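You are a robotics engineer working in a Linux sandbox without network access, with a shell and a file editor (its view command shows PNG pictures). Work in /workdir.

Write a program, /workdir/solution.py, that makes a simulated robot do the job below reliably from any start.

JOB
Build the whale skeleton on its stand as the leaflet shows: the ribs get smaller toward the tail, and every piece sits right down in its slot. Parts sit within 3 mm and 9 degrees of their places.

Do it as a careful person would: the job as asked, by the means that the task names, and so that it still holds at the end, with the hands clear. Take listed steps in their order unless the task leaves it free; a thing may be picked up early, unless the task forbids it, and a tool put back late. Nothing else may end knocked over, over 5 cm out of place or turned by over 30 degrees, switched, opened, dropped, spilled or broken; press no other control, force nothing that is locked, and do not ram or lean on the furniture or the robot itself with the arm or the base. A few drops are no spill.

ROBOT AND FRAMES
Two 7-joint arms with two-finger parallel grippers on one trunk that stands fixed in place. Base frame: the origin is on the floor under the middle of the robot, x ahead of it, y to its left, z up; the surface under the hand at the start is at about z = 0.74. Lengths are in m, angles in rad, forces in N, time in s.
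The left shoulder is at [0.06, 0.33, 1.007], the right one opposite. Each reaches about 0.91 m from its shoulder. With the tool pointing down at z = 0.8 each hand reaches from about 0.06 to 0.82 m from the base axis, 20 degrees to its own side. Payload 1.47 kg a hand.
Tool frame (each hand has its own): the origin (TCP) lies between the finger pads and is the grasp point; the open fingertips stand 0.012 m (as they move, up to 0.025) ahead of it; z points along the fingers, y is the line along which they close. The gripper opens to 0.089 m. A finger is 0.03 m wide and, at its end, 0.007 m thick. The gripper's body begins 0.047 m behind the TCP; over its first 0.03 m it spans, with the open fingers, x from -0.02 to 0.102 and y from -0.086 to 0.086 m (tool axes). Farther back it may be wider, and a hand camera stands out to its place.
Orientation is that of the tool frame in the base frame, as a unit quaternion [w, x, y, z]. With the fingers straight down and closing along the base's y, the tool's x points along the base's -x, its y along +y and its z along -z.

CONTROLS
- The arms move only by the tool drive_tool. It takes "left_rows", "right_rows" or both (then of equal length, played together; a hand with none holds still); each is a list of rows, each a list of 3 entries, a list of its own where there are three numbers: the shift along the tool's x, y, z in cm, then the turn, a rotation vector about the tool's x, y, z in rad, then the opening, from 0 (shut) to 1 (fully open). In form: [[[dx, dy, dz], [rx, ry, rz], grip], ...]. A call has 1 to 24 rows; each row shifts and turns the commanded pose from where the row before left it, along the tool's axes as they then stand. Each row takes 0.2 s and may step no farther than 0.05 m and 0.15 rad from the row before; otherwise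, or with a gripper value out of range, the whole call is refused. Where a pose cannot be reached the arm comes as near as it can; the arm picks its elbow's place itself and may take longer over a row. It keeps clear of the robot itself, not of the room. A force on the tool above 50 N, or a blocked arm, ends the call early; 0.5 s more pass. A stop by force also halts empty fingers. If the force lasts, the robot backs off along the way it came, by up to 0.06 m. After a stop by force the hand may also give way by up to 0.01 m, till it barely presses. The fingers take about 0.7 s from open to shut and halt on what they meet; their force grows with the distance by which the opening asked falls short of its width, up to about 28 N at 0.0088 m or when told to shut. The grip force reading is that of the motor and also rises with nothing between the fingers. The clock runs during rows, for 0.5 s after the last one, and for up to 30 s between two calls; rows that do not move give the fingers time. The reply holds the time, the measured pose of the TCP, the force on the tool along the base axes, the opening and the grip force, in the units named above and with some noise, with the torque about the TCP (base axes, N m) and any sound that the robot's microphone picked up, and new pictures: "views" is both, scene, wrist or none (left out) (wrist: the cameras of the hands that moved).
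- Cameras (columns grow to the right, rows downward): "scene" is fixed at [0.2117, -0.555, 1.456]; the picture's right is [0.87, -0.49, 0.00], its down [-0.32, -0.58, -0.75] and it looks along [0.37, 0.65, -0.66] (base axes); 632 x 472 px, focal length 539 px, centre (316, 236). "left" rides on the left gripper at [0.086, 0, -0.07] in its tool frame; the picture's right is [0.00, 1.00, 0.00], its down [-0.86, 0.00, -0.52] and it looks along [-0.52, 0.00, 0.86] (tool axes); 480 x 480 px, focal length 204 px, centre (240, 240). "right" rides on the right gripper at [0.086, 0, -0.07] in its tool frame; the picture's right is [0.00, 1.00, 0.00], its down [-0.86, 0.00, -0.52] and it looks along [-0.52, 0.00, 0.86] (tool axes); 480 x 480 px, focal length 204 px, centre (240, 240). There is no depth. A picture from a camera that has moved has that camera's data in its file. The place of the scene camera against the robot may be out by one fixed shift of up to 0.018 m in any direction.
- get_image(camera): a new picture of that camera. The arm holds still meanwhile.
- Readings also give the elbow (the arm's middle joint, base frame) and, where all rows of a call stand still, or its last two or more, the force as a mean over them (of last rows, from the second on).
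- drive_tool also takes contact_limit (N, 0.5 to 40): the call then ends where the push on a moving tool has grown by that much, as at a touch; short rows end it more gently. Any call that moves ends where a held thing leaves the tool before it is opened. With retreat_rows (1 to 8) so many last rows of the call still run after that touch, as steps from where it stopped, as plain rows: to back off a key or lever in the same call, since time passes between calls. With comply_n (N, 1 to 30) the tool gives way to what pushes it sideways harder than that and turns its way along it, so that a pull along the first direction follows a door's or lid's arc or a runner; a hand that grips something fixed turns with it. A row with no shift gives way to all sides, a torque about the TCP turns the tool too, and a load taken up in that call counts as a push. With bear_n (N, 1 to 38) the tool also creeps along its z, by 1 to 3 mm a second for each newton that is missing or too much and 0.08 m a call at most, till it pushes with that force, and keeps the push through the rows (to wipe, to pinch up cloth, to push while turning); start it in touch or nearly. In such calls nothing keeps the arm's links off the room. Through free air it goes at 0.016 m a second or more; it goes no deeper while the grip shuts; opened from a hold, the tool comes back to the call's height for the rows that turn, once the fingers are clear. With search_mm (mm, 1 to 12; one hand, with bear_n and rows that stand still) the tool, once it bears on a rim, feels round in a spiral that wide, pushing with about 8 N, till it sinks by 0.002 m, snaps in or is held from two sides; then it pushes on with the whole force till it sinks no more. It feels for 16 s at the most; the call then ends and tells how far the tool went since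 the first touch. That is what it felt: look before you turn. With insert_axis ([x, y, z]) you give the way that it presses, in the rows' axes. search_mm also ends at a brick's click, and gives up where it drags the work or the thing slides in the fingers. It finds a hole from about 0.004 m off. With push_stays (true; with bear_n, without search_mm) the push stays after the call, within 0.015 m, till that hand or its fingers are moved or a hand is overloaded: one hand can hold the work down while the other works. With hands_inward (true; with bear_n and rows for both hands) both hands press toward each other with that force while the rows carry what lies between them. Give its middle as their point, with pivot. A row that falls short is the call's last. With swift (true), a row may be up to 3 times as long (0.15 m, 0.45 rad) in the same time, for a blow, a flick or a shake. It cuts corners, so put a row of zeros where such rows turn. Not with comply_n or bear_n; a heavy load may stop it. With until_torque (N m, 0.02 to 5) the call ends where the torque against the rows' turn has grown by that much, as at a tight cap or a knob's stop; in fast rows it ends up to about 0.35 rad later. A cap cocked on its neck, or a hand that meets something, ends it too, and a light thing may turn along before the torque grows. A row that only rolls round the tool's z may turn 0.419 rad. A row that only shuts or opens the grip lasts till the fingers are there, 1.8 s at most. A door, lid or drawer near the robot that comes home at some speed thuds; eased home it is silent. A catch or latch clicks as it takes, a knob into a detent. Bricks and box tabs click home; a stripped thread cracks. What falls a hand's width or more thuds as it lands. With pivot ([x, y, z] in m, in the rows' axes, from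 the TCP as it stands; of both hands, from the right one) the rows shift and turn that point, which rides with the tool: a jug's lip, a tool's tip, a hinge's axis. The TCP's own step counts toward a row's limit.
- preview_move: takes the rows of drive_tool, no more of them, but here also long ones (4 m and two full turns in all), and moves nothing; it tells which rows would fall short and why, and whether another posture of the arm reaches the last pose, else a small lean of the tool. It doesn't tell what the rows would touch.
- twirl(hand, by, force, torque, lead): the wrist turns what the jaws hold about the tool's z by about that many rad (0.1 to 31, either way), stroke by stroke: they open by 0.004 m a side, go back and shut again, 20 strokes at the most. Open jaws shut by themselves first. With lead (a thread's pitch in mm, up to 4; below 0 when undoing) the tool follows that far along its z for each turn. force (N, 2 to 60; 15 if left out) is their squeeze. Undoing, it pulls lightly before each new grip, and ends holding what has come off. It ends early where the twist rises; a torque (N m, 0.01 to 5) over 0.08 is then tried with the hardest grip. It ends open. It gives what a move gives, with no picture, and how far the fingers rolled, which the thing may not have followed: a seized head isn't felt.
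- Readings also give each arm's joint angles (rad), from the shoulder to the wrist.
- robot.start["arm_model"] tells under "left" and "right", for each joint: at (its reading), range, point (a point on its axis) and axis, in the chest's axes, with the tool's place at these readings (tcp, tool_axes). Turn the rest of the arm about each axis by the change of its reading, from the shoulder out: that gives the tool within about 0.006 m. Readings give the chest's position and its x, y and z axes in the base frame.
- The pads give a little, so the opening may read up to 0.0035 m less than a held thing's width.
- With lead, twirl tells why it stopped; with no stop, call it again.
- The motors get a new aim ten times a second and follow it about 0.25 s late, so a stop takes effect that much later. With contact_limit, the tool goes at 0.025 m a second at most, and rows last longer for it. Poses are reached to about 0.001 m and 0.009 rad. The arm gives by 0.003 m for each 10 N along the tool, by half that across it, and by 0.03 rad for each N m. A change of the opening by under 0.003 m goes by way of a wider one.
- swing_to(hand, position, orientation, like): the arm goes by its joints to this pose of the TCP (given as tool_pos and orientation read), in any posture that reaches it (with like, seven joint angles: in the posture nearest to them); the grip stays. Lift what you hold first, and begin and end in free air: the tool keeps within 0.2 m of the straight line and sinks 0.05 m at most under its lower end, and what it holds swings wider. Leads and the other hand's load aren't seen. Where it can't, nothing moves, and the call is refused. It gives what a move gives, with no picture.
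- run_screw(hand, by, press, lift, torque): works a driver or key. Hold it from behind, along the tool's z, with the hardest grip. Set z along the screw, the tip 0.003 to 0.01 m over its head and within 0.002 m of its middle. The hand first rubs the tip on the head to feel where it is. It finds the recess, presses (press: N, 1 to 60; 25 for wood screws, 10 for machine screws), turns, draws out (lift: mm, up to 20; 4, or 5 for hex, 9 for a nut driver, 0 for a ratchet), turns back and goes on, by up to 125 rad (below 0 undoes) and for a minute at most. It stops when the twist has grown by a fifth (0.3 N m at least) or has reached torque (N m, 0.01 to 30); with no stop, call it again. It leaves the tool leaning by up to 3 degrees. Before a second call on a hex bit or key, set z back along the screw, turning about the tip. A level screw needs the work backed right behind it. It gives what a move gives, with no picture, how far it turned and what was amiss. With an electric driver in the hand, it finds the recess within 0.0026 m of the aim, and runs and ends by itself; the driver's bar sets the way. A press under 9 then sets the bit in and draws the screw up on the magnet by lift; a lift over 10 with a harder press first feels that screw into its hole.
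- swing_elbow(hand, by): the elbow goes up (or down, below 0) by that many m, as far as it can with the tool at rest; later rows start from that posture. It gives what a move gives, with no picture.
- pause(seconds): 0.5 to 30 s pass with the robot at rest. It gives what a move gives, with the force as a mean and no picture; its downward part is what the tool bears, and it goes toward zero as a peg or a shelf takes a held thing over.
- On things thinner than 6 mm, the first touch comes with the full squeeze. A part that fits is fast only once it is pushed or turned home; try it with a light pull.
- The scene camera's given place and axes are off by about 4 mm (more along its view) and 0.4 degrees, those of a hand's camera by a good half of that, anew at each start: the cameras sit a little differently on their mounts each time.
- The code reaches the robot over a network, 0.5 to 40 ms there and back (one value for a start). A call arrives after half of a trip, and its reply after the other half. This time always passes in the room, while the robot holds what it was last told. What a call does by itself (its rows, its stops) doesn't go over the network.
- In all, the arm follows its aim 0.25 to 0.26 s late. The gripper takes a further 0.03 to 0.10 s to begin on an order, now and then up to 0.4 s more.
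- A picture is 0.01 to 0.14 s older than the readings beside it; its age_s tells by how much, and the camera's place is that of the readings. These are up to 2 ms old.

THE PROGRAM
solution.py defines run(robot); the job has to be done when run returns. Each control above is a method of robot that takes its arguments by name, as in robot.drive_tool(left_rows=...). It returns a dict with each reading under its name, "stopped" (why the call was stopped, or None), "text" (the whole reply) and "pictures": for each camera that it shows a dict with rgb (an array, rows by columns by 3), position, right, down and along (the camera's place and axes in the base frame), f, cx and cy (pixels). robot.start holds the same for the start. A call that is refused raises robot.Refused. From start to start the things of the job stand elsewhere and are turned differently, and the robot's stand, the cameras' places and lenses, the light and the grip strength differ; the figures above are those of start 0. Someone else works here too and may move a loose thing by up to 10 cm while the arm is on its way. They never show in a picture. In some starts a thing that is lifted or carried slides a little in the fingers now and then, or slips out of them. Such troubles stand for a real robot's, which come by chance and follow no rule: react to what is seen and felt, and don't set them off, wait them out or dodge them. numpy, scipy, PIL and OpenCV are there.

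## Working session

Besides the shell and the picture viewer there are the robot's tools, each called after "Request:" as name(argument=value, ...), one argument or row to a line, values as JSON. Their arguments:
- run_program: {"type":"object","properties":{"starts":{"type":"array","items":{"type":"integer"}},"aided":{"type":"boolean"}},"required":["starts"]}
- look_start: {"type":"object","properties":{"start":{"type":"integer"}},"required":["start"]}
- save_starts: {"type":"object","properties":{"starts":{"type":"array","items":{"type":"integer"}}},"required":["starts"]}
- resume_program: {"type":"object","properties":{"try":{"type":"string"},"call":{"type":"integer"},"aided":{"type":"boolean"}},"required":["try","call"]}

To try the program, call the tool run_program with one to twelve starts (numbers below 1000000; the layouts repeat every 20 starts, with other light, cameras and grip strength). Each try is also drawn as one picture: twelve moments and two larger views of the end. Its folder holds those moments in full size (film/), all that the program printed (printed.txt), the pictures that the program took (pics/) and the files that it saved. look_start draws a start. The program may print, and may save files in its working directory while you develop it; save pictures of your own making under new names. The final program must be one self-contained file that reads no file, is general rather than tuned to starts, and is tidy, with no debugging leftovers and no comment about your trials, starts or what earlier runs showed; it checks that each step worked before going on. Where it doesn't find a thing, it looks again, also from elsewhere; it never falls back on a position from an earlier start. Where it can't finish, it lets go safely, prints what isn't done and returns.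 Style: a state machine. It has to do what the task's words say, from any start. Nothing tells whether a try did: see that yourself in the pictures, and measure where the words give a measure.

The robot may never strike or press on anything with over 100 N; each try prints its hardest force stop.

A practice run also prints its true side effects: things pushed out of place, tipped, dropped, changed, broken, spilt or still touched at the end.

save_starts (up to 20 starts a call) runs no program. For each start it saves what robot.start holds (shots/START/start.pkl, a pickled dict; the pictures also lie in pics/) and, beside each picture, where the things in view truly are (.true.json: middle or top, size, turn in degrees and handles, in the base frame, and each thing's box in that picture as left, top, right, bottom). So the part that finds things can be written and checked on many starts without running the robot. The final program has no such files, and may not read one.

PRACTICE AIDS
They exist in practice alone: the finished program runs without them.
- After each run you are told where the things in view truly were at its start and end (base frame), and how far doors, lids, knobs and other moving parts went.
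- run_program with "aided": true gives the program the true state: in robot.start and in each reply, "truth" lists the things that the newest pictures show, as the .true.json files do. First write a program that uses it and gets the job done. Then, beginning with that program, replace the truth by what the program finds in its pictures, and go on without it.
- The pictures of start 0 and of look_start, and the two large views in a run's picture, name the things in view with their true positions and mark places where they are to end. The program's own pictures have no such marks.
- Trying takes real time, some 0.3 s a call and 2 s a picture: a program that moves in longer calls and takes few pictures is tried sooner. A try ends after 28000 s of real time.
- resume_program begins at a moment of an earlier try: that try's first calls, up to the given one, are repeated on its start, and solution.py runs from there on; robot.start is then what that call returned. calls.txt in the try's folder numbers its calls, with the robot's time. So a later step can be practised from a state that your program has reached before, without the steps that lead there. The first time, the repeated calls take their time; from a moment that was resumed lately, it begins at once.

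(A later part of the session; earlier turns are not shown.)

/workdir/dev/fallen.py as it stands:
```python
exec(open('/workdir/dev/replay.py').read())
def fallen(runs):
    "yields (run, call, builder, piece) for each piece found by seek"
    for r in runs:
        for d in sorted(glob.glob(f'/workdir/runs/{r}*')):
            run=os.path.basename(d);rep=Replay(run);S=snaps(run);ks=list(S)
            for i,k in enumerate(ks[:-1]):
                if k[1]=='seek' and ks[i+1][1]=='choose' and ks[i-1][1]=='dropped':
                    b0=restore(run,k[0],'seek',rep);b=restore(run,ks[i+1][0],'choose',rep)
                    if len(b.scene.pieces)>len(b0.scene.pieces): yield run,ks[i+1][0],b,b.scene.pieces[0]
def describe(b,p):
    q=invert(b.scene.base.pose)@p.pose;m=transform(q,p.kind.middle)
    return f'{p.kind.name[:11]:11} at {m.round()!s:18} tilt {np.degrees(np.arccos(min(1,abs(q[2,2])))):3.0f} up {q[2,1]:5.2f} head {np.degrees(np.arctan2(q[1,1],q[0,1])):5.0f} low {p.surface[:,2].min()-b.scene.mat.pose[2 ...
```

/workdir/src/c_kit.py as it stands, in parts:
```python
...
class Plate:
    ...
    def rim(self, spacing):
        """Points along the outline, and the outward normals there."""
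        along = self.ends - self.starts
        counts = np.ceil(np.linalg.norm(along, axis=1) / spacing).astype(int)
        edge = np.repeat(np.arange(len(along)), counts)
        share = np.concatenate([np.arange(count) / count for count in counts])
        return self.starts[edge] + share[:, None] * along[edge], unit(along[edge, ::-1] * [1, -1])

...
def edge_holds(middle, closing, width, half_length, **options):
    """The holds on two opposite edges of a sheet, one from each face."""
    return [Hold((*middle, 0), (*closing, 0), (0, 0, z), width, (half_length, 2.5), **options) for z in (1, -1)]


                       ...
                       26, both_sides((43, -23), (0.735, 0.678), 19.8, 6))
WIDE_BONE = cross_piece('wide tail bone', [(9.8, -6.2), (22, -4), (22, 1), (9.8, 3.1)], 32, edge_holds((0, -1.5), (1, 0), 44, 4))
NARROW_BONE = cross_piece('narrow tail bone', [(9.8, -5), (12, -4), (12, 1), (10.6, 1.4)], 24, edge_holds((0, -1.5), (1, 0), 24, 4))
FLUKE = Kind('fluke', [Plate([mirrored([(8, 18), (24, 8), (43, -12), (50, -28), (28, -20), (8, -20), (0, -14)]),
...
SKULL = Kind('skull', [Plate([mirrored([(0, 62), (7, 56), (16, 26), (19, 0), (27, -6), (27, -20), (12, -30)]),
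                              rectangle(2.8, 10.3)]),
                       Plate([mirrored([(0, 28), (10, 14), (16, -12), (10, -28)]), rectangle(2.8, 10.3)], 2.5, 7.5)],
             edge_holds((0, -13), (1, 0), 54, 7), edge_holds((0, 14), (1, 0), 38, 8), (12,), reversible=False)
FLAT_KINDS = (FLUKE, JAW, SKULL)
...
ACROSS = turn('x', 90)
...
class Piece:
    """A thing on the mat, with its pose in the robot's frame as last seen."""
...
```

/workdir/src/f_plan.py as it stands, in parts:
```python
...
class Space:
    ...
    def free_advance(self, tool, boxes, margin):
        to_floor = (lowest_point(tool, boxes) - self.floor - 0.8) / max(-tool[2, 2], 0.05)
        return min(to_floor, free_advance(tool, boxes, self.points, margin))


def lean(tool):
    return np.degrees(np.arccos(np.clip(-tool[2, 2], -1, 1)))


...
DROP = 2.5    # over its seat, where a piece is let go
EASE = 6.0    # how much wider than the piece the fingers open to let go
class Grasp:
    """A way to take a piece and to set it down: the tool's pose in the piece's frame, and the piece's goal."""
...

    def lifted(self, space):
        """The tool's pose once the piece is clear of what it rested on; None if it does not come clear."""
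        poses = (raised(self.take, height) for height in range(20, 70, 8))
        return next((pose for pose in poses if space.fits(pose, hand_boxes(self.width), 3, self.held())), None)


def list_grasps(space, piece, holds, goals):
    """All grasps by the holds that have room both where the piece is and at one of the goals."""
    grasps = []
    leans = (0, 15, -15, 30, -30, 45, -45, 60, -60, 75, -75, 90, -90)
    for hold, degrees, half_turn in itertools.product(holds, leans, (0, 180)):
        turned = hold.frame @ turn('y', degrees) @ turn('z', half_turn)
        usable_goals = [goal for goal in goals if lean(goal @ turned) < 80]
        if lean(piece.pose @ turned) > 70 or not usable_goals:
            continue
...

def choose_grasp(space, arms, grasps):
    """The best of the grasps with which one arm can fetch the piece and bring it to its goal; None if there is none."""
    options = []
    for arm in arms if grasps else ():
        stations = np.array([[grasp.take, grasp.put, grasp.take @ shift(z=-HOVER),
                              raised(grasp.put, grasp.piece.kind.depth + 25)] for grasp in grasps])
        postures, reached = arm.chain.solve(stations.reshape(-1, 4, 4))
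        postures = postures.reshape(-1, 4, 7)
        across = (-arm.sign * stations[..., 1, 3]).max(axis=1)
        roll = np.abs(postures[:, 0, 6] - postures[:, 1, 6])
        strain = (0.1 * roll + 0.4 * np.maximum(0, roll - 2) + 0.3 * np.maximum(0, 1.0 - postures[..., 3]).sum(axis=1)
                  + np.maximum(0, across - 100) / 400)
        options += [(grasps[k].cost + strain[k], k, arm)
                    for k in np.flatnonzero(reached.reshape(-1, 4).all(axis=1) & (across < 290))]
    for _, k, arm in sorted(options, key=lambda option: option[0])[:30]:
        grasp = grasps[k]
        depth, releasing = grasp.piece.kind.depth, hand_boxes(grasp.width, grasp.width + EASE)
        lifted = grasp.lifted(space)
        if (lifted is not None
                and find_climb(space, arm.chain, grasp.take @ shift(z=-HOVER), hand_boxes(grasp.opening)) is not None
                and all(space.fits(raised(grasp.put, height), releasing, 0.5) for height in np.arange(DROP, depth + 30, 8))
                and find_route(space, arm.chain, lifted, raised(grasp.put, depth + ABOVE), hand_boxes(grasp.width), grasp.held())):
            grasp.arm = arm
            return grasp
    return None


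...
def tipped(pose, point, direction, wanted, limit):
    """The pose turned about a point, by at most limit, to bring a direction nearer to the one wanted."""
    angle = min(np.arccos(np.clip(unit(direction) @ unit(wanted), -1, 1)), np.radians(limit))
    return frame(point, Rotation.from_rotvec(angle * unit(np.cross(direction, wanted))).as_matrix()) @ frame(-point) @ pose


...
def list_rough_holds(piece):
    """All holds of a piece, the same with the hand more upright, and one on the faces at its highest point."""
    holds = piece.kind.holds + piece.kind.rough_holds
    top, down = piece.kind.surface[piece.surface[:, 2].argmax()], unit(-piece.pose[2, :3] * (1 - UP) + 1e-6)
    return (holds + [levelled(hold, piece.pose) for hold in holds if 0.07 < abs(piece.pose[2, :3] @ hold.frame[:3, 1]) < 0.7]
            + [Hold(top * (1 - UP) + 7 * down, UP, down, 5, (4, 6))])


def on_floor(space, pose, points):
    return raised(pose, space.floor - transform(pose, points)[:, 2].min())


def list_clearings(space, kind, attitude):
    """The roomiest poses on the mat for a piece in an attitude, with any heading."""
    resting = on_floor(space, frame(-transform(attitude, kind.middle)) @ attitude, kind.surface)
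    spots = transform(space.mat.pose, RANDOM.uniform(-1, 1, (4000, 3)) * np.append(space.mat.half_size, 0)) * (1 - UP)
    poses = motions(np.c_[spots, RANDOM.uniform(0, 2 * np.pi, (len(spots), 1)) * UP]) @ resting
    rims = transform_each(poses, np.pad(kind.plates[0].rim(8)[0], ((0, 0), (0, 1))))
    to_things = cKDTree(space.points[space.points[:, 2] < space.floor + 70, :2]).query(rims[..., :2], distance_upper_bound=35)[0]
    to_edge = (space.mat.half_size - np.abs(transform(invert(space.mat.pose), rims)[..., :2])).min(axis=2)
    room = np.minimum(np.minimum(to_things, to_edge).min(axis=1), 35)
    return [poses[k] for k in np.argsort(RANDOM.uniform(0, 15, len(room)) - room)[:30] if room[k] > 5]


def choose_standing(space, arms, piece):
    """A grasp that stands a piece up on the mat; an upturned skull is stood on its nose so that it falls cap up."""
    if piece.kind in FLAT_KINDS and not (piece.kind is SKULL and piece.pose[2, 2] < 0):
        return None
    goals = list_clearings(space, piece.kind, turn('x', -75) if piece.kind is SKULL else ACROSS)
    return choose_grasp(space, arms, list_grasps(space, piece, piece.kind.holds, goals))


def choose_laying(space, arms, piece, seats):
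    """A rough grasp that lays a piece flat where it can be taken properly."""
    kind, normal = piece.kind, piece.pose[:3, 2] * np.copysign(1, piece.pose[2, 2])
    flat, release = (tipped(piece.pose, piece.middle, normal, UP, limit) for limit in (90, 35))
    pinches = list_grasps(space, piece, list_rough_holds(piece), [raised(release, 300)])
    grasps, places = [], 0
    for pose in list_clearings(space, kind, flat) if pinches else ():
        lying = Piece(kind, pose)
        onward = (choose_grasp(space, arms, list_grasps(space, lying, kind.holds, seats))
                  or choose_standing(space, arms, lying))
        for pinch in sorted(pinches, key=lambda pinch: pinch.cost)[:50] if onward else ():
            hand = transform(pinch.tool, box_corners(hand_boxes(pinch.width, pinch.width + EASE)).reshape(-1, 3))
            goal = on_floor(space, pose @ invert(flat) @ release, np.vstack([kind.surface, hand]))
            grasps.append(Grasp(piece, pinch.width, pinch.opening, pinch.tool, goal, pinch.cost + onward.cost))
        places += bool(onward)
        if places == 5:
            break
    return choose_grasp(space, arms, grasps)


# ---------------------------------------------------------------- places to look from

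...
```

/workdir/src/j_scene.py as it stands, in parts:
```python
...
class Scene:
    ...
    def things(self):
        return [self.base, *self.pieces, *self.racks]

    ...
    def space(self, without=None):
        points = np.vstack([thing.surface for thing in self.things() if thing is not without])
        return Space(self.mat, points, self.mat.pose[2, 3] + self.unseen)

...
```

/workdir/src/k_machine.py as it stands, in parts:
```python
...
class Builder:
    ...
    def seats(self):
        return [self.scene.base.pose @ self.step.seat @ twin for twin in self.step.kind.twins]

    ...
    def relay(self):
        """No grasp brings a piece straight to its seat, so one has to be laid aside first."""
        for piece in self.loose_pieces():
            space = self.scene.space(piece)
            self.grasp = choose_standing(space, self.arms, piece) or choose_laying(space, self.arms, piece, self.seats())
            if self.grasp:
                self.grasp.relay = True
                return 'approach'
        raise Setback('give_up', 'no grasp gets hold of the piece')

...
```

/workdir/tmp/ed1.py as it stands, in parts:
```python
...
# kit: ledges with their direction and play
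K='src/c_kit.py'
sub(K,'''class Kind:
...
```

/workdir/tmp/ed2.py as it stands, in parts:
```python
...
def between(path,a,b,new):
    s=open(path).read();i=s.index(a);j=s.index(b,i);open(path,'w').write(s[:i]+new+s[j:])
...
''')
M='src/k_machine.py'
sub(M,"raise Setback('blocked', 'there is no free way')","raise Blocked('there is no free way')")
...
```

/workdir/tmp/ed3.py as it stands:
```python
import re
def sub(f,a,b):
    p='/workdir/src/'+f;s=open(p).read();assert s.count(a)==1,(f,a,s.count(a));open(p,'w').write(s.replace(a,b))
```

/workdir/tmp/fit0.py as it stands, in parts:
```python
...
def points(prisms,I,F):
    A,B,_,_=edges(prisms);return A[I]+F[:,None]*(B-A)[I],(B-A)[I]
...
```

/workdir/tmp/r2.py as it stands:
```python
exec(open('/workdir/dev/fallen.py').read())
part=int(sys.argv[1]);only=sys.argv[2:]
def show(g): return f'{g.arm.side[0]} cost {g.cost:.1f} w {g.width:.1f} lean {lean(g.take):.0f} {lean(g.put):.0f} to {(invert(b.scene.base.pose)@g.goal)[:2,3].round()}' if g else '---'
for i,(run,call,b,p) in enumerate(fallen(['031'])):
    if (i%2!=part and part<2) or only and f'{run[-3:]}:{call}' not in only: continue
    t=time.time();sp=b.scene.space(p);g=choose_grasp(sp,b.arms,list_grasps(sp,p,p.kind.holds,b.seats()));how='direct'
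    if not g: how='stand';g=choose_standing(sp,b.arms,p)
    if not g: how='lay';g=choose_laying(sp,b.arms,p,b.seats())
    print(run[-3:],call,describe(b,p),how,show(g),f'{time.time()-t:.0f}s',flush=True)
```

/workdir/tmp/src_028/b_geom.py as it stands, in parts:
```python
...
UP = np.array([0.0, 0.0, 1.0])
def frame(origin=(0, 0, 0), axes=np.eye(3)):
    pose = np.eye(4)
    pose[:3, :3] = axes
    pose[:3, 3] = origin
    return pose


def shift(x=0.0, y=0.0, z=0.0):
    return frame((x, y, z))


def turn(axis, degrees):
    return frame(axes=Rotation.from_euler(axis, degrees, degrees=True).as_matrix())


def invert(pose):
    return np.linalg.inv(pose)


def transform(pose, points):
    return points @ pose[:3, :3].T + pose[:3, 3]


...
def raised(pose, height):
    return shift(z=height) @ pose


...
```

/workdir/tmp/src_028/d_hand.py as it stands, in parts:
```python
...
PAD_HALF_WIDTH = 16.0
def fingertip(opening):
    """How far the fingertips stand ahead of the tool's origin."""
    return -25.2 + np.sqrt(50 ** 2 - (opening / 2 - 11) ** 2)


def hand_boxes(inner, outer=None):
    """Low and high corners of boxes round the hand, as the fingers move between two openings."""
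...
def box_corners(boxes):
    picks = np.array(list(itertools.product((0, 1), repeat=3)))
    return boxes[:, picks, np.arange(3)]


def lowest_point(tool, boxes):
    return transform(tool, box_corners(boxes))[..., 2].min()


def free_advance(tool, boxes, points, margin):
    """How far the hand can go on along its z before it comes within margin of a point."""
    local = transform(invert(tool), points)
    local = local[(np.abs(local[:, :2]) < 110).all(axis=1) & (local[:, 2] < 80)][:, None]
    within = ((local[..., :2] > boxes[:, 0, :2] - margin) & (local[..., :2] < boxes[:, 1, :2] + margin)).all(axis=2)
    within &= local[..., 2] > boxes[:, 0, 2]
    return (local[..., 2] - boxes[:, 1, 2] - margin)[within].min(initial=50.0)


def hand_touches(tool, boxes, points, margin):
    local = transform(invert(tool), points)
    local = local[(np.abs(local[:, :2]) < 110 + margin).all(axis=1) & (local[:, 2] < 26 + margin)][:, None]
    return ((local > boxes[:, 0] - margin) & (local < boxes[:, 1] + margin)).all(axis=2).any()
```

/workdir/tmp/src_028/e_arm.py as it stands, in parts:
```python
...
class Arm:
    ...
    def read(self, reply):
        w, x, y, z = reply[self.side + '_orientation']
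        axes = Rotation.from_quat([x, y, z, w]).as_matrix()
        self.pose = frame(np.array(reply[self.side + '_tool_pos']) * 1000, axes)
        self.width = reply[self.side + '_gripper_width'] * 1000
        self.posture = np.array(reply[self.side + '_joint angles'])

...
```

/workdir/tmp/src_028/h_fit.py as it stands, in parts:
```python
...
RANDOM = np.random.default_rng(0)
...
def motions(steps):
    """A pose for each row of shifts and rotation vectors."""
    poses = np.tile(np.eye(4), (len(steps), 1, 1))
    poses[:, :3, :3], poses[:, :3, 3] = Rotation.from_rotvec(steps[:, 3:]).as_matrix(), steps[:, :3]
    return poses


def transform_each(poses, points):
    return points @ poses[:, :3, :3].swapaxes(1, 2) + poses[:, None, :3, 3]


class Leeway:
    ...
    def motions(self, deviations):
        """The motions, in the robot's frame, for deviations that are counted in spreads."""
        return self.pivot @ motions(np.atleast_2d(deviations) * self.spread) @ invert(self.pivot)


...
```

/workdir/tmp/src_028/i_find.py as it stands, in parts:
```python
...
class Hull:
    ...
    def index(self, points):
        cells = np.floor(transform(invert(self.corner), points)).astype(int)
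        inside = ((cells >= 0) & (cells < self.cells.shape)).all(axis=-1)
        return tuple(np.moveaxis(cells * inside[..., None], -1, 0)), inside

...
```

View /workdir/tmp/a.png

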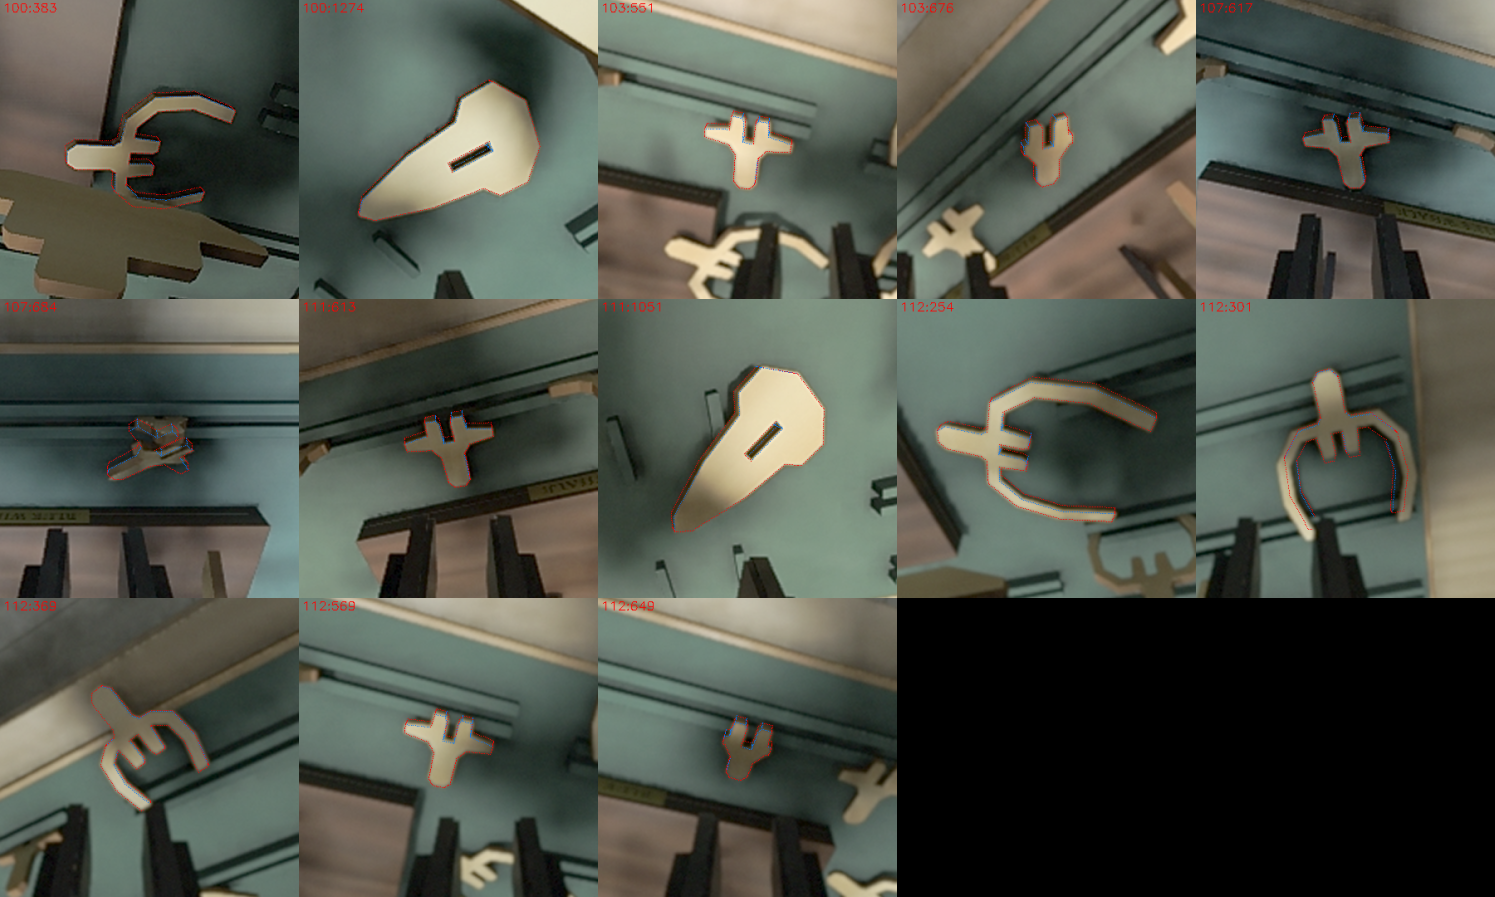

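```bash
cd /workdir && cat > tmp/ed4.py <<'E'
exec(open('/workdir/tmp/ed3.py').read())
sub('d_hand.py','''    """How far the hand can go on along its z before it comes within margin of a point."""
    local = transform(invert(tool), points)
    local = local[(np.abs(local[:, :2]) < 110).all(axis=1) & (local[:, 2] < 80)][:, None]
''','''    """How far, up to 28, the hand can go on along its z before it comes within margin of a point."""
    local = transform(invert(tool), points)
    x, y, z = local.T
    local = local[(np.abs(y) < 90) & np.where(np.abs(x) < 20, z < 56, (z < -10) & (np.abs(x) < 110))][:, None]
''')
sub('d_hand.py','min(initial=50.0)','min(initial=28.0)')
s=open('/workdir/src/f_plan.py').read()
a=s.index("def list_grasps(");b=s.index('def choose_grasp(')
s=s[:a]+'''def list_grasps(space, piece, holds, goals, rough=False):
    """All grasps by the holds that have room both where the piece is and at one of the goals.

    Rough ones are sought in finer steps and may have less under the pads.
    """
    grasps, least_area = [], 7 if rough else 14
    leans, asides = (np.arange(-90, 91, 7.5), np.arange(-20, 15, 2)) if rough else (np.arange(-90, 91, 15), np.arange(-20, 13, 4))
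    overshoot = 6 if rough or piece.kind in FLAT_KINDS else 0.5
    for hold, degrees, half_turn in itertools.product(holds, leans, (0, 180)):
        turned = hold.frame @ turn('y', degrees) @ turn('z', half_turn)
        usable_goals = [goal for goal in goals if lean(goal @ turned) < 80]
        if lean(piece.pose @ turned) > 70 or not usable_goals:
            continue
        patch = transform(invert(turned) @ hold.frame, hold.patch)
        releasing = hand_boxes(hold.width, hold.width + EASE)
        for aside, play in itertools.product(hold.aside + asides, (14, 7)):
            tool, opening = turned @ shift(-aside, 0, -fingertip(hold.width)), hold.width + play
            on_pads = np.abs(patch[:, 0] + aside) < PAD_HALF_WIDTH - 1
            if on_pads.sum() < (14 if hold in piece.kind.holds else len(patch)):
                continue
            least = max(np.sort(patch[on_pads, 2])[least_area - 1], patch[:, 2].min() + 2.5)
            closing = hand_boxes(hold.width + 1.5, opening)
            advance = min(patch[:, 2].max() + overshoot, free_advance(tool, closing[:14], piece.kind.surface, 0.1) + 1.0,
                          free_advance(tool, closing[14:], piece.kind.surface, 2.0))
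            if advance > least:
                advance = min(advance, space.free_advance(piece.pose @ tool, hand_boxes(hold.width, opening), 1.5))
            for goal in usable_goals if advance > least else ():
                reach = min(advance, space.free_advance(raised(goal @ tool, DROP), releasing, 1.0))
                if reach > least:
                    cost = (hold.cost + np.log(len(patch) / np.sum(on_pads & (patch[:, 2] < reach)))
                            + abs(aside - hold.aside) / 20 + (14 - play) / 20 + 0.05 * max(0, patch[:, 2].max() + 6 - reach)
                            + (lean(piece.pose @ tool) / 50) ** 2 + (lean(goal @ tool) / 50) ** 2)
                    grasps.append(Grasp(piece, hold.width, opening, tool @ shift(z=reach), goal, cost))
    return grasps


'''+s[b:]
a=s.index("def list_clearings(");b=s.index('# ---------------------------------------------------------------- places to look from')
s=s[:a]+'''def list_clearings(space, kind, attitude):
    """Roomy poses on the mat for a piece in an attitude, with any heading; the roomier ones tend to come first."""
    resting = on_floor(space, frame(-transform(attitude, kind.middle)) @ attitude, kind.surface)
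    spots = transform(space.mat.pose, RANDOM.uniform(-1, 1, (6000, 3)) * np.append(space.mat.half_size, 0)) * (1 - UP)
    poses = motions(np.c_[spots, RANDOM.uniform(0, 2 * np.pi, (len(spots), 1)) * UP]) @ resting
    rims = transform_each(poses, np.pad(kind.plates[0].rim(8)[0], ((0, 0), (0, 1))))
    to_things = cKDTree(space.points[space.points[:, 2] < space.floor + 70, :2]).query(rims[..., :2], distance_upper_bound=35)[0]
    to_edge = (space.mat.half_size - np.abs(transform(invert(space.mat.pose), rims)[..., :2])).min(axis=2)
    room = np.minimum(np.minimum(to_things, to_edge).min(axis=1), 35)
    return [poses[k] for k in np.argsort(RANDOM.uniform(0, 25, len(room)) - room) if room[k] > 6][:150]


def cheapest(grasps, count):
    """The cheapest grasps, with no more than two that point the hand the same way."""
    taken, chosen = collections.Counter(), []
    for grasp in sorted(grasps, key=lambda grasp: grasp.cost):
        way = tuple(np.round(grasp.tool[:3, :3].ravel(), 2))
        taken[way] += 1
        chosen += [grasp] * (taken[way] < 3)
    return chosen[:count]


def handy_attitude(piece):
    """How a piece should rest for its proper grasp. An upturned skull is first stood on its nose, to fall cap up."""
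    if piece.kind is SKULL and piece.pose[2, 2] < 0:
        return turn('x', -75)
    return turn('y', 180 * (piece.pose[2, 2] < 0)) if piece.kind in FLAT_KINDS else ACROSS


def list_rightings(space, piece):
    """Grasps with which the piece can be taken, and rested in its handy attitude on an empty part of the mat."""
    far_off = on_floor(space, shift(x=-2000) @ handy_attitude(piece), piece.kind.surface)
    return cheapest(list_grasps(space, piece, piece.kind.holds, [far_off], rough=True), 16)


def choose_righting(space, arms, piece):
    """A grasp that rests the piece in its handy attitude in a clearing; None if there is none."""
    grasps = list_rightings(space, piece)
    goals = list_clearings(space, piece.kind, handy_attitude(piece))[:60]
    options = [grasp.between(piece, goal, rank / 100) for grasp in grasps for rank, goal in enumerate(goals)]
    return choose_grasp(space, arms, [grasp for grasp in options if grasp.has_room(space, grasp.put, 5)])


def choose_laying(space, arms, piece):
    """A rough grasp that lays a piece flat in a clearing from which it can be righted; None if there is none."""
    kind, normal = piece.kind, piece.pose[:3, 2] * np.copysign(1, piece.pose[2, 2])
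    flat, release = (tipped(piece.pose, piece.middle, normal, UP, limit) for limit in (90, 35))
    pinches = cheapest(list_grasps(space, piece, list_rough_holds(piece), [raised(release, 300)], rough=True), 40)
    rightings = list_rightings(space, Piece(kind, on_floor(space, shift(x=-2000) @ flat, kind.surface)))
    options, places = [], 0
    for pose in list_clearings(space, kind, flat) if pinches else ():
        there = [grasp.between(Piece(kind, pose), pose, 0) for grasp in rightings]
        onward = choose_grasp(space, arms, [grasp for grasp in there if grasp.has_room(space, grasp.take, 12)])
        for pinch in pinches if onward else ():
            hand = transform(pinch.tool, box_corners(hand_boxes(pinch.width, pinch.width + EASE)).reshape(-1, 3))
            goal = on_floor(space, pose @ invert(flat) @ release, np.vstack([kind.surface, hand]))
            options.append(pinch.between(piece, goal, onward.cost / 2))
        places += bool(onward)
        if places == 12:
            break
    return choose_grasp(space, arms, [grasp for grasp in options if grasp.has_room(space, grasp.put, 5)])


'''+s[b:]
s=s.replace('''    def lifted(self, space):''','''    def between(self, piece, goal, extra_cost):
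        """The same hold, from and to other places."""
        return Grasp(piece, self.width, self.opening, self.tool, goal, self.cost + extra_cost)

    def has_room(self, space, tool, margin):
        return not hand_touches(tool, hand_boxes(self.width, self.opening), space.points, margin)

    def lifted(self, space):''')
open('/workdir/src/f_plan.py','w').write(s)
sub('k_machine.py','choose_standing(space, self.arms, piece) or choose_laying(space, self.arms, piece, self.seats())','choose_righting(space, self.arms, piece) or choose_laying(space, self.arms, piece)')
sub('c_kit.py','32, edge_holds((0, -1.5), (1, 0), 44, 4))','32, edge_holds((0, -1.5), (1, 0), 44, 2.5))')
sub('c_kit.py','24, edge_holds((0, -1.5), (1, 0), 24, 4))','24, edge_holds((0, -1.5), (1, 0), 24, 2.5))')
E
python3 tmp/ed4.py; sed -i 's/choose_standing/choose_righting/; s/choose_laying(sp,b.arms,p,b.seats())/choose_laying(sp,b.arms,p)/' tmp/r2.py; sed -i 's/^    print(run\[-3:\],call,describe(b,p),how/    if how!="direct": print(run[-3:],call,describe(b,p),how/' tmp/r2.py
export OMP_NUM_THREADS=1 OPENBLAS_NUM_THREADS=1; (timeout 570 python3 tmp/r2.py 0 > tmp/o1.txt 2>&1 & timeout 570 python3 tmp/r2.py 1 > tmp/o2.txt 2>&1; wait); sort -k1,1 -k2,2n tmp/o1.txt tmp/o2.txt
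```

```text
100 311 large rib   at [118. 341. -10.]   tilt   0 up  0.00 head    -0 low   9.5 lay l cost 1.7 w 44.0 lean 0 0 to [ -80. -206.] 10s
100 383 medium rib  at [ 19. 163.  -6.]   tilt  20 up  0.34 head   -86 low  -0.2 lay --- 14s
100 518 small rib   at [-55. 153.   4.]   tilt  90 up  0.10 head   -65 low  -0.1 lay l cost 2.6 w 5.0 lean 23 41 to [ -57. -225.] 6s
100 1274 skull       at [  19. -211.  -14.] tilt   0 up -0.01 head  -104 low  -0.2 lay r cost 3.1 w 38.0 lean 30 30 to [ -61. -238.] 8s
103 207 large rib   at [ -9. 157.  -2.]   tilt  17 up  0.26 head  -117 low   0.7 lay l cost 3.5 w 44.0 lean 40 30 to [ -79. -229.] 15s
103 283 large rib   at [-16. 274.  -8.]   tilt   0 up  0.00 head    -4 low  10.9 stand l cost 3.9 w 12.0 lean 15 75 to [ -48. -218.] 5s
103 332 medium rib  at [ 31. 245.  -6.]   tilt   4 up  0.06 head   178 low  10.7 lay l cost 2.5 w 6.0 lean 4 0 to [ -37. -229.] 12s
103 405 small rib   at [-127.  245.  -15.] tilt  17 up -0.29 head  -180 low  -4.8 lay l cost 2.7 w 6.0 lean 17 0 to [ -46. -229.] 11s
103 551 wide tail b at [-83. 150. -13.]   tilt  12 up -0.21 head     3 low   0.8 lay --- 10s
103 624 wide tail b at [-76.  -2. -15.]   tilt  10 up  0.18 head     0 low   1.3 lay r cost 2.3 w 44.0 lean 10 0 to [ -45. -238.] 15s
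103 676 narrow tail at [-85.  66. -14.]   tilt  14 up -0.22 head   -32 low   1.0 lay --- 15s
107 269 large rib   at [-165.  337.  -27.] tilt  16 up -0.28 head   177 low -19.6 lay r cost 2.2 w 6.0 lean 3 15 to [ -48. -198.] 9s
107 419 medium rib  at [106. 246.  -9.]   tilt   0 up -0.00 head    -0 low  10.2 stand l cost 3.4 w 12.0 lean 23 68 to [ -68. -201.] 4s
107 466 small rib   at [112. 300. -13.]   tilt  10 up -0.17 head   180 low   0.7 stand l cost 4.8 w 12.0 lean 32 67 to [ -54. -200.] 3s
107 617 wide tail b at [-79. -69. -15.]   tilt  14 up -0.15 head    25 low   0.2 lay --- 21s
107 684 wide tail b at [-89.  71. -11.]   tilt  25 up -0.33 head   -49 low  -0.4 lay --- 18s
107 811 narrow tail at [ -88. -181.  -15.] tilt  24 up -0.12 head   -85 low   0.2 lay l cost 3.3 w 38.0 lean 17 8 to [ -50. -196.] 11s
111 199 large rib   at [ 24. 187.   7.]   tilt  90 up -0.59 head  -104 low  -0.1 lay l cost 2.2 w 5.0 lean 0 35 to [ -13. -225.] 14s
111 320 medium rib  at [ 22. 317. -14.]   tilt  11 up -0.11 head    73 low   0.6 stand l cost 4.2 w 12.0 lean 23 75 to [ -11. -204.] 3s
111 490 small rib   at [112. 300. -13.]   tilt  10 up -0.17 head  -180 low   0.7 stand l cost 3.7 w 12.0 lean 25 75 to [ -15. -231.] 3s
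111 563 flipper pie at [ 60. -47.   1.]   tilt  11 up  0.18 head   167 low  11.4 lay r cost 2.0 w 19.8 lean 18 8 to [ -25. -246.] 16s
111 613 wide tail b at [-86. -74. -13.]   tilt  13 up -0.22 head    -4 low   0.5 lay --- 10s
111 1051 skull       at [  54. -256.   -7.] tilt  13 up  0.19 head   -57 low   0.5 lay --- 11s
112 185 large rib   at [ 22. 341.  14.]   tilt  29 up  0.49 head   180 low   8.3 stand l cost 3.2 w 12.0 lean 8 53 to [ -34. -214.] 4s
112 254 large rib   at [  7. 196. -13.]   tilt  10 up -0.11 head  -115 low   0.9 lay --- 18s
112 301 medium rib  at [ 10. 341.  -4.]   tilt  10 up -0.17 head   180 low   8.9 stand l cost 3.8 w 12.0 lean 40 60 to [ -45. -212.] 5s
112 369 small rib   at [-132.  238.  -17.] tilt  16 up -0.28 head  -170 low  -6.0 lay l cost 2.8 w 6.0 lean 16 0 to [ -57. -240.] 9s
112 437 flipper pie at [ 98. -66.  -6.]   tilt   0 up  0.00 head    -1 low  13.2 lay r cost 1.6 w 12.0 lean 0 0 to [ -26. -235.] 11s
112 569 wide tail b at [-82. 149. -13.]   tilt  12 up -0.20 head     0 low   1.1 lay --- 9s
112 649 narrow tail at [-89.  75. -13.]   tilt  16 up -0.28 head    -1 low   1.3 lay --- 9s
```

```bash
cd /workdir && cat > tmp/r4.py <<'E'
exec(open('/workdir/dev/fallen.py').read())
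only=sys.argv[1:]
for run,call,b,p in fallen(['031']):
    if f'{run[-3:]}:{call}' not in only: continue
    sp=b.scene.space(p);T=[t for t in b.scene.things() if t is not p];print(run,call,describe(b,p));inv=invert(b.scene.base.pose)
    for hi,hold in enumerate(list_rough_holds(p)):
        res=[]
        for degrees,half in itertools.product(np.arange(-90,91,7.5),(0,180)):
            turned=hold.frame@turn('y',degrees)@turn('z',half)
            if lean(p.pose@turned)>70: continue
            patch=transform(invert(turned)@hold.frame,hold.patch)
            for aside in hold.aside+np.arange(-20,15,2):
                tool=turned@shift(-aside,0,-fingertip(hold.width));on=np.abs(patch[:,0]+aside)<15
                if on.sum()<(14 if hold in p.kind.holds else len(patch)): continue
                least=max(np.sort(patch[on,2])[6],patch[:,2].min()+2.5);cl=hand_boxes(hold.width+1.5,hold.width+7);bx=hand_boxes(hold.width,hold.width+7)
                own=free_advance(tool,cl[:14],p.kind.surface,.1)+1
                if own<least: continue
                W=p.pose@tool;fl=(lowest_point(W,bx)-sp.floor-.8)/-W[2,2];ob=free_advance(W,bx,sp.points,1.5)
                res.append((min(fl,ob)-least,degrees,half,aside,W,fl-least,least,bx))
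        for r in sorted(res,key=lambda r:-r[0])[:3]:
            W,bx=r[4],r[7];lim=sorted((round(free_advance(W,bx[k:k+1],t.surface,1.5)-r[6],1),t.kind.name,k) for t in T for k in range(18))[:3]
            print('  hold',hi,f'w{hold.width:.1f} slack {r[0]:.1f} deg {r[1]} half {r[2]} aside {r[3]} lean {lean(W):.0f} z',(inv@W)[:3,2],'x',(inv@W)[:3,0],f'floor {r[5]:.1f}',lim)
E
python3 tmp/r4.py 111:613 103:551 112:649 | cut -c1-250
```

```text
031_start103 551 wide tail b at [-83. 150. -13.]   tilt  12 up -0.21 head     3 low   0.8
  hold 0 w12.0 slack -37.4 deg 37.5 half 180 aside -10 lean 65 z [-0.9  -0.05 -0.43] x [-0.43 -0.03  0.9 ] floor 6.7 [(np.float64(-37.4), 'large rib', 0), (np.float64(-36.6), 'spine', 14), (np.float64(-36.5), 'large rib', 7)]
  hold 0 w12.0 slack -37.4 deg 37.5 half 180 aside -8 lean 65 z [-0.9  -0.05 -0.43] x [-0.43 -0.03  0.9 ] floor 2.5 [(np.float64(-37.4), 'large rib', 0), (np.float64(-37.0), 'base', 14), (np.float64(-36.5), 'large rib', 7)]
  hold 0 w12.0 slack -39.0 deg 45.0 half 180 aside 10 lean 57 z [-0.84 -0.04 -0.54] x [-0.54 -0.04  0.84] floor -24.0 [(np.float64(-39.0), 'base', 14), (np.float64(-38.7), 'base', 7), (np.float64(-38.6), 'large rib', 7)]
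  hold 2 w46.0 slack -15.8 deg -45.0 half 180 aside -6.0 lean 46 z [-0.11 -0.71 -0.7 ] x [ 0.19 -0.7   0.69] floor -2.4 [(np.float64(-15.8), 'large rib', 10), (np.float64(-0.7), 'base', 8), (np.float64(-0.0), 'rails', 0)]
  hold 2 w46.0 slack -15.8 deg -45.0 half 0 aside 6.0 lean 46 z [-0.11 -0.71 -0.7 ] x [-0.19  0.7  -0.69] floor -2.4 [(np.float64(-15.8), 'large rib', 3), (np.float64(-12.9), 'rails', 16), (np.float64(-12.6), 'rails', 16)]
  hold 2 w46.0 slack -17.0 deg -52.5 half 180 aside -8.0 lean 53 z [-0.08 -0.79 -0.6 ] x [ 0.2  -0.6   0.77] floor -1.9 [(np.float64(-17.0), 'large rib', 10), (np.float64(0.8), 'rails', 1), (np.float64(1.9), 'rails', 0)]
  hold 4 w44.0 slack -1.3 deg 37.5 half 0 aside -12.0 lean 25 z [ 0.43  0.03 -0.9 ] x [0.9  0.05 0.43] floor 10.2 [(np.float64(-1.3), 'rails', 8), (np.float64(0.5), 'rails', 9), (np.float64(7.7), 'flipper piece', 14)]
  hold 4 w44.0 slack -1.3 deg 37.5 half 180 aside 12.0 lean 25 z [ 0.43  0.03 -0.9 ] x [-0.9  -0.05 -0.43] floor 10.2 [(np.float64(-1.3), 'rails', 1), (np.float64(0.5), 'rails', 2), (np.float64(7.7), 'flipper piece', 14)]
  hold 4 w44.0 slack -1.7 deg 37.5 half 0 aside -10.0 lean 25 z [ 0.43  0.03 -0.9 ] x [0.9  0.05 0.43] floor 9.3 [(np.float64(-1.7), 'rails', 2), (np.float64(-1.3), 'rails', 2), (np.float64(-1.3), 'rails', 8)]
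  hold 6 w46.0 slack -10.3 deg -30.0 half 0 aside 6.0 lean 30 z [ 0.03 -0.49 -0.87] x [-0.05  0.87 -0.49] floor 2.4 [(np.float64(-10.3), 'large rib', 3), (np.float64(-9.6), 'rails', 8), (np.float64(-9.3), 'rails', 7)]
  hold 6 w46.0 slack -10.3 deg -30.0 half 180 aside -6.0 lean 30 z [ 0.03 -0.49 -0.87] x [ 0.05 -0.87  0.49] floor 2.4 [(np.float64(-10.3), 'large rib', 10), (np.float64(-9.6), 'rails', 1), (np.float64(-9.3), 'rails', 0)]
  hold 6 w46.0 slack -10.5 deg -22.5 half 0 aside 2.0 lean 22 z [ 0.02 -0.37 -0.93] x [-0.06  0.93 -0.37] floor 1.0 [(np.float64(-10.5), 'large rib', 3), (np.float64(-10.4), 'base', 1), (np.float64(-10.3), 'rails', 7)]
031_start111 613 wide tail b at [-86. -74. -13.]   tilt  13 up -0.22 head    -4 low   0.5
  hold 0 w12.0 slack -47.8 deg -37.5 half 0 aside -12 lean 65 z [-0.91  0.06 -0.42] x [-0.42  0.05  0.91] floor 9.0 [(np.float64(-47.8), 'flipper piece', 14), (np.float64(-47.0), 'leg', 14), (np.float64(-42.7), 'spine', 14)]
  hold 0 w12.0 slack -48.8 deg -45.0 half 0 aside 8 lean 58 z [-0.84  0.05 -0.54] x [-0.53  0.06  0.84] floor -22.0 [(np.float64(-48.8), 'leg', 14), (np.float64(-47.8), 'flipper piece', 14), (np.float64(-44.7), 'spine', 14)]
  hold 0 w12.0 slack -49.2 deg -37.5 half 0 aside -10 lean 65 z [-0.91  0.06 -0.42] x [-0.42  0.05  0.91] floor 5.9 [(np.float64(-49.2), 'flipper piece', 14), (np.float64(-44.5), 'leg', 14), (np.float64(-41.4), 'spine', 14)]
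  hold 1 w46.0 slack -34.0 deg 45.0 half 0 aside -6.0 lean 45 z [-0.1  0.7 -0.7] x [0.21 0.71 0.68] floor -2.6 [(np.float64(-34.0), 'base', 1), (np.float64(-33.5), 'base', 0), (np.float64(-32.2), 'base', 2)]
  hold 1 w46.0 slack -34.0 deg 45.0 half 180 aside 6.0 lean 45 z [-0.1  0.7 -0.7] x [-0.21 -0.71 -0.68] floor -2.6 [(np.float64(-34.0), 'base', 8), (np.float64(-33.5), 'base', 7), (np.float64(-32.2), 'base', 9)]
  hold 1 w46.0 slack -34.5 deg 67.5 half 0 aside -4.0 lean 67 z [-0.02  0.92 -0.39] x [0.23 0.38 0.89] floor -22.7 [(np.float64(-34.5), 'base', 0), (np.float64(-33.3), 'base', 1), (np.float64(-31.5), 'base', 2)]
  hold 3 w44.0 slack -0.5 deg -15.0 half 0 aside 12.0 lean 3 z [ 0.04 -0.02 -1.  ] x [-1.    0.07 -0.04] floor 8.8 [(np.float64(-0.5), 'rails', 7), (np.float64(-0.5), 'rails', 7), (np.float64(0.7), 'rails', 8)]
  hold 3 w44.0 slack -0.6 deg -15.0 half 0 aside 10.0 lean 3 z [ 0.04 -0.02 -1.  ] x [-1.    0.07 -0.04] floor 8.8 [(np.float64(-0.6), 'rails', 1), (np.float64(-0.5), 'rails', 7), (np.float64(-0.5), 'rails', 7)]
  hold 3 w44.0 slack -0.6 deg -7.5 half 0 aside 10.0 lean 5 z [-0.09 -0.01 -1.  ] x [-0.99  0.08  0.09] floor 6.7 [(np.float64(-0.6), 'rails', 7), (np.float64(-0.5), 'rails', 7), (np.float64(-0.1), 'rails', 1)]
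  hold 5 w46.0 slack -21.0 deg 7.5 half 0 aside -6.0 lean 6 z [ 0.01  0.11 -0.99] x [0.08 0.99 0.11] floor 2.1 [(np.float64(-21.0), 'base', 0), (np.float64(-20.1), 'base', 1), (np.float64(-18.3), 'base', 2)]
  hold 5 w46.0 slack -21.0 deg 7.5 half 0 aside -4.0 lean 6 z [ 0.01  0.11 -0.99] x [0.08 0.99 0.11] floor 1.9 [(np.float64(-21.0), 'base', 0), (np.float64(-20.1), 'base', 1), (np.float64(-18.6), 'base', 2)]
  hold 5 w46.0 slack -21.0 deg 7.5 half 180 aside 4.0 lean 6 z [ 0.01  0.11 -0.99] x [-0.08 -0.99 -0.11] floor 1.9 [(np.float64(-21.0), 'base', 7), (np.float64(-20.1), 'base', 8), (np.float64(-18.6), 'base', 9)]
031_start112 649 narrow tail at [-89.  75. -13.]   tilt  16 up -0.28 head    -1 low   1.3
  hold 0 w12.0 slack -67.4 deg -37.5 half 0 aside 12 lean 69 z [-0.93  0.02 -0.36] x [-0.36 -0.01  0.93] floor -67.4 [(np.float64(-67.4), 'large rib', 14), (np.float64(-60.2), 'base', 14), (np.float64(-56.9), 'medium rib', 14)]
  hold 0 w12.0 slack -69.0 deg -37.5 half 0 aside 8 lean 69 z [-0.93  0.02 -0.36] x [-0.36 -0.01  0.93] floor -57.2 [(np.float64(-69.0), 'large rib', 14), (np.float64(-60.2), 'base', 14), (np.float64(-60.1), 'medium rib', 14)]
  hold 0 w12.0 slack -69.0 deg -37.5 half 0 aside 10 lean 69 z [-0.93  0.02 -0.36] x [-0.36 -0.01  0.93] floor -62.3 [(np.float64(-69.0), 'large rib', 14), (np.float64(-60.2), 'base', 14), (np.float64(-58.5), 'medium rib', 14)]
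  hold 1 w38.0 slack -63.6 deg -67.5 half 180 aside -8.0 lean 67 z [-0.12 -0.91 -0.39] x [ 0.25 -0.4   0.88] floor -19.0 [(np.float64(-63.6), 'large rib', 14), (np.float64(-58.6), 'large rib', 17), (np.float64(-26.1), 'base', 10)]
  hold 1 w38.0 slack -63.6 deg -67.5 half 180 aside -6.0 lean 67 z [-0.12 -0.91 -0.39] x [ 0.25 -0.4   0.88] floor -23.6 [(np.float64(-63.6), 'large rib', 14), (np.float64(-58.6), 'large rib', 17), (np.float64(-26.1), 'base', 10)]
  hold 1 w38.0 slack -63.6 deg -67.5 half 180 aside -4.0 lean 67 z [-0.12 -0.91 -0.39] x [ 0.25 -0.4   0.88] floor -28.1 [(np.float64(-63.6), 'large rib', 14), (np.float64(-58.6), 'large rib', 17), (np.float64(-36.0), 'small rib', 15)]
  hold 3 w24.0 slack -0.1 deg -37.5 half 0 aside 12.0 lean 21 z [ 0.36  0.01 -0.93] x [-0.93  0.02 -0.36] floor 10.5 [(np.float64(-0.1), 'rails', 8), (np.float64(0.1), 'rails', 8), (np.float64(0.4), 'rails', 1)]
  hold 3 w24.0 slack -0.1 deg -37.5 half 180 aside -12.0 lean 21 z [ 0.36  0.01 -0.93] x [ 0.93 -0.02  0.36] floor 10.5 [(np.float64(-0.1), 'rails', 1), (np.float64(0.1), 'rails', 1), (np.float64(0.4), 'rails', 8)]
  hold 3 w24.0 slack -0.4 deg -45.0 half 0 aside 12.0 lean 29 z [ 0.48  0.01 -0.88] x [-0.88  0.02 -0.48] floor 10.9 [(np.float64(-0.4), 'rails', 8), (np.float64(-0.1), 'rails', 8), (np.float64(0.2), 'rails', 1)]
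  hold 5 w37.9 slack -9.7 deg -37.5 half 0 aside 6.0 lean 36 z [-0.01 -0.59 -0.81] x [ 0.01  0.81 -0.59] floor 2.6 [(np.float64(-9.7), 'rails', 8), (np.float64(-9.7), 'rails', 9), (np.float64(-9.1), 'rails', 7)]
  hold 5 w37.9 slack -9.7 deg -37.5 half 180 aside -6.0 lean 36 z [-0.01 -0.59 -0.81] x [-0.01 -0.81  0.59] floor 2.6 [(np.float64(-9.7), 'rails', 1), (np.float64(-9.7), 'rails', 2), (np.float64(-9.1), 'rails', 0)]
  hold 5 w37.9 slack -10.7 deg -30.0 half 0 aside 2.0 lean 29 z [-0.   -0.48 -0.88] x [ 0.01  0.88 -0.48] floor 1.0 [(np.float64(-10.7), 'rails', 8), (np.float64(-10.5), 'rails', 7), (np.float64(-10.4), 'rails', 9)]
```

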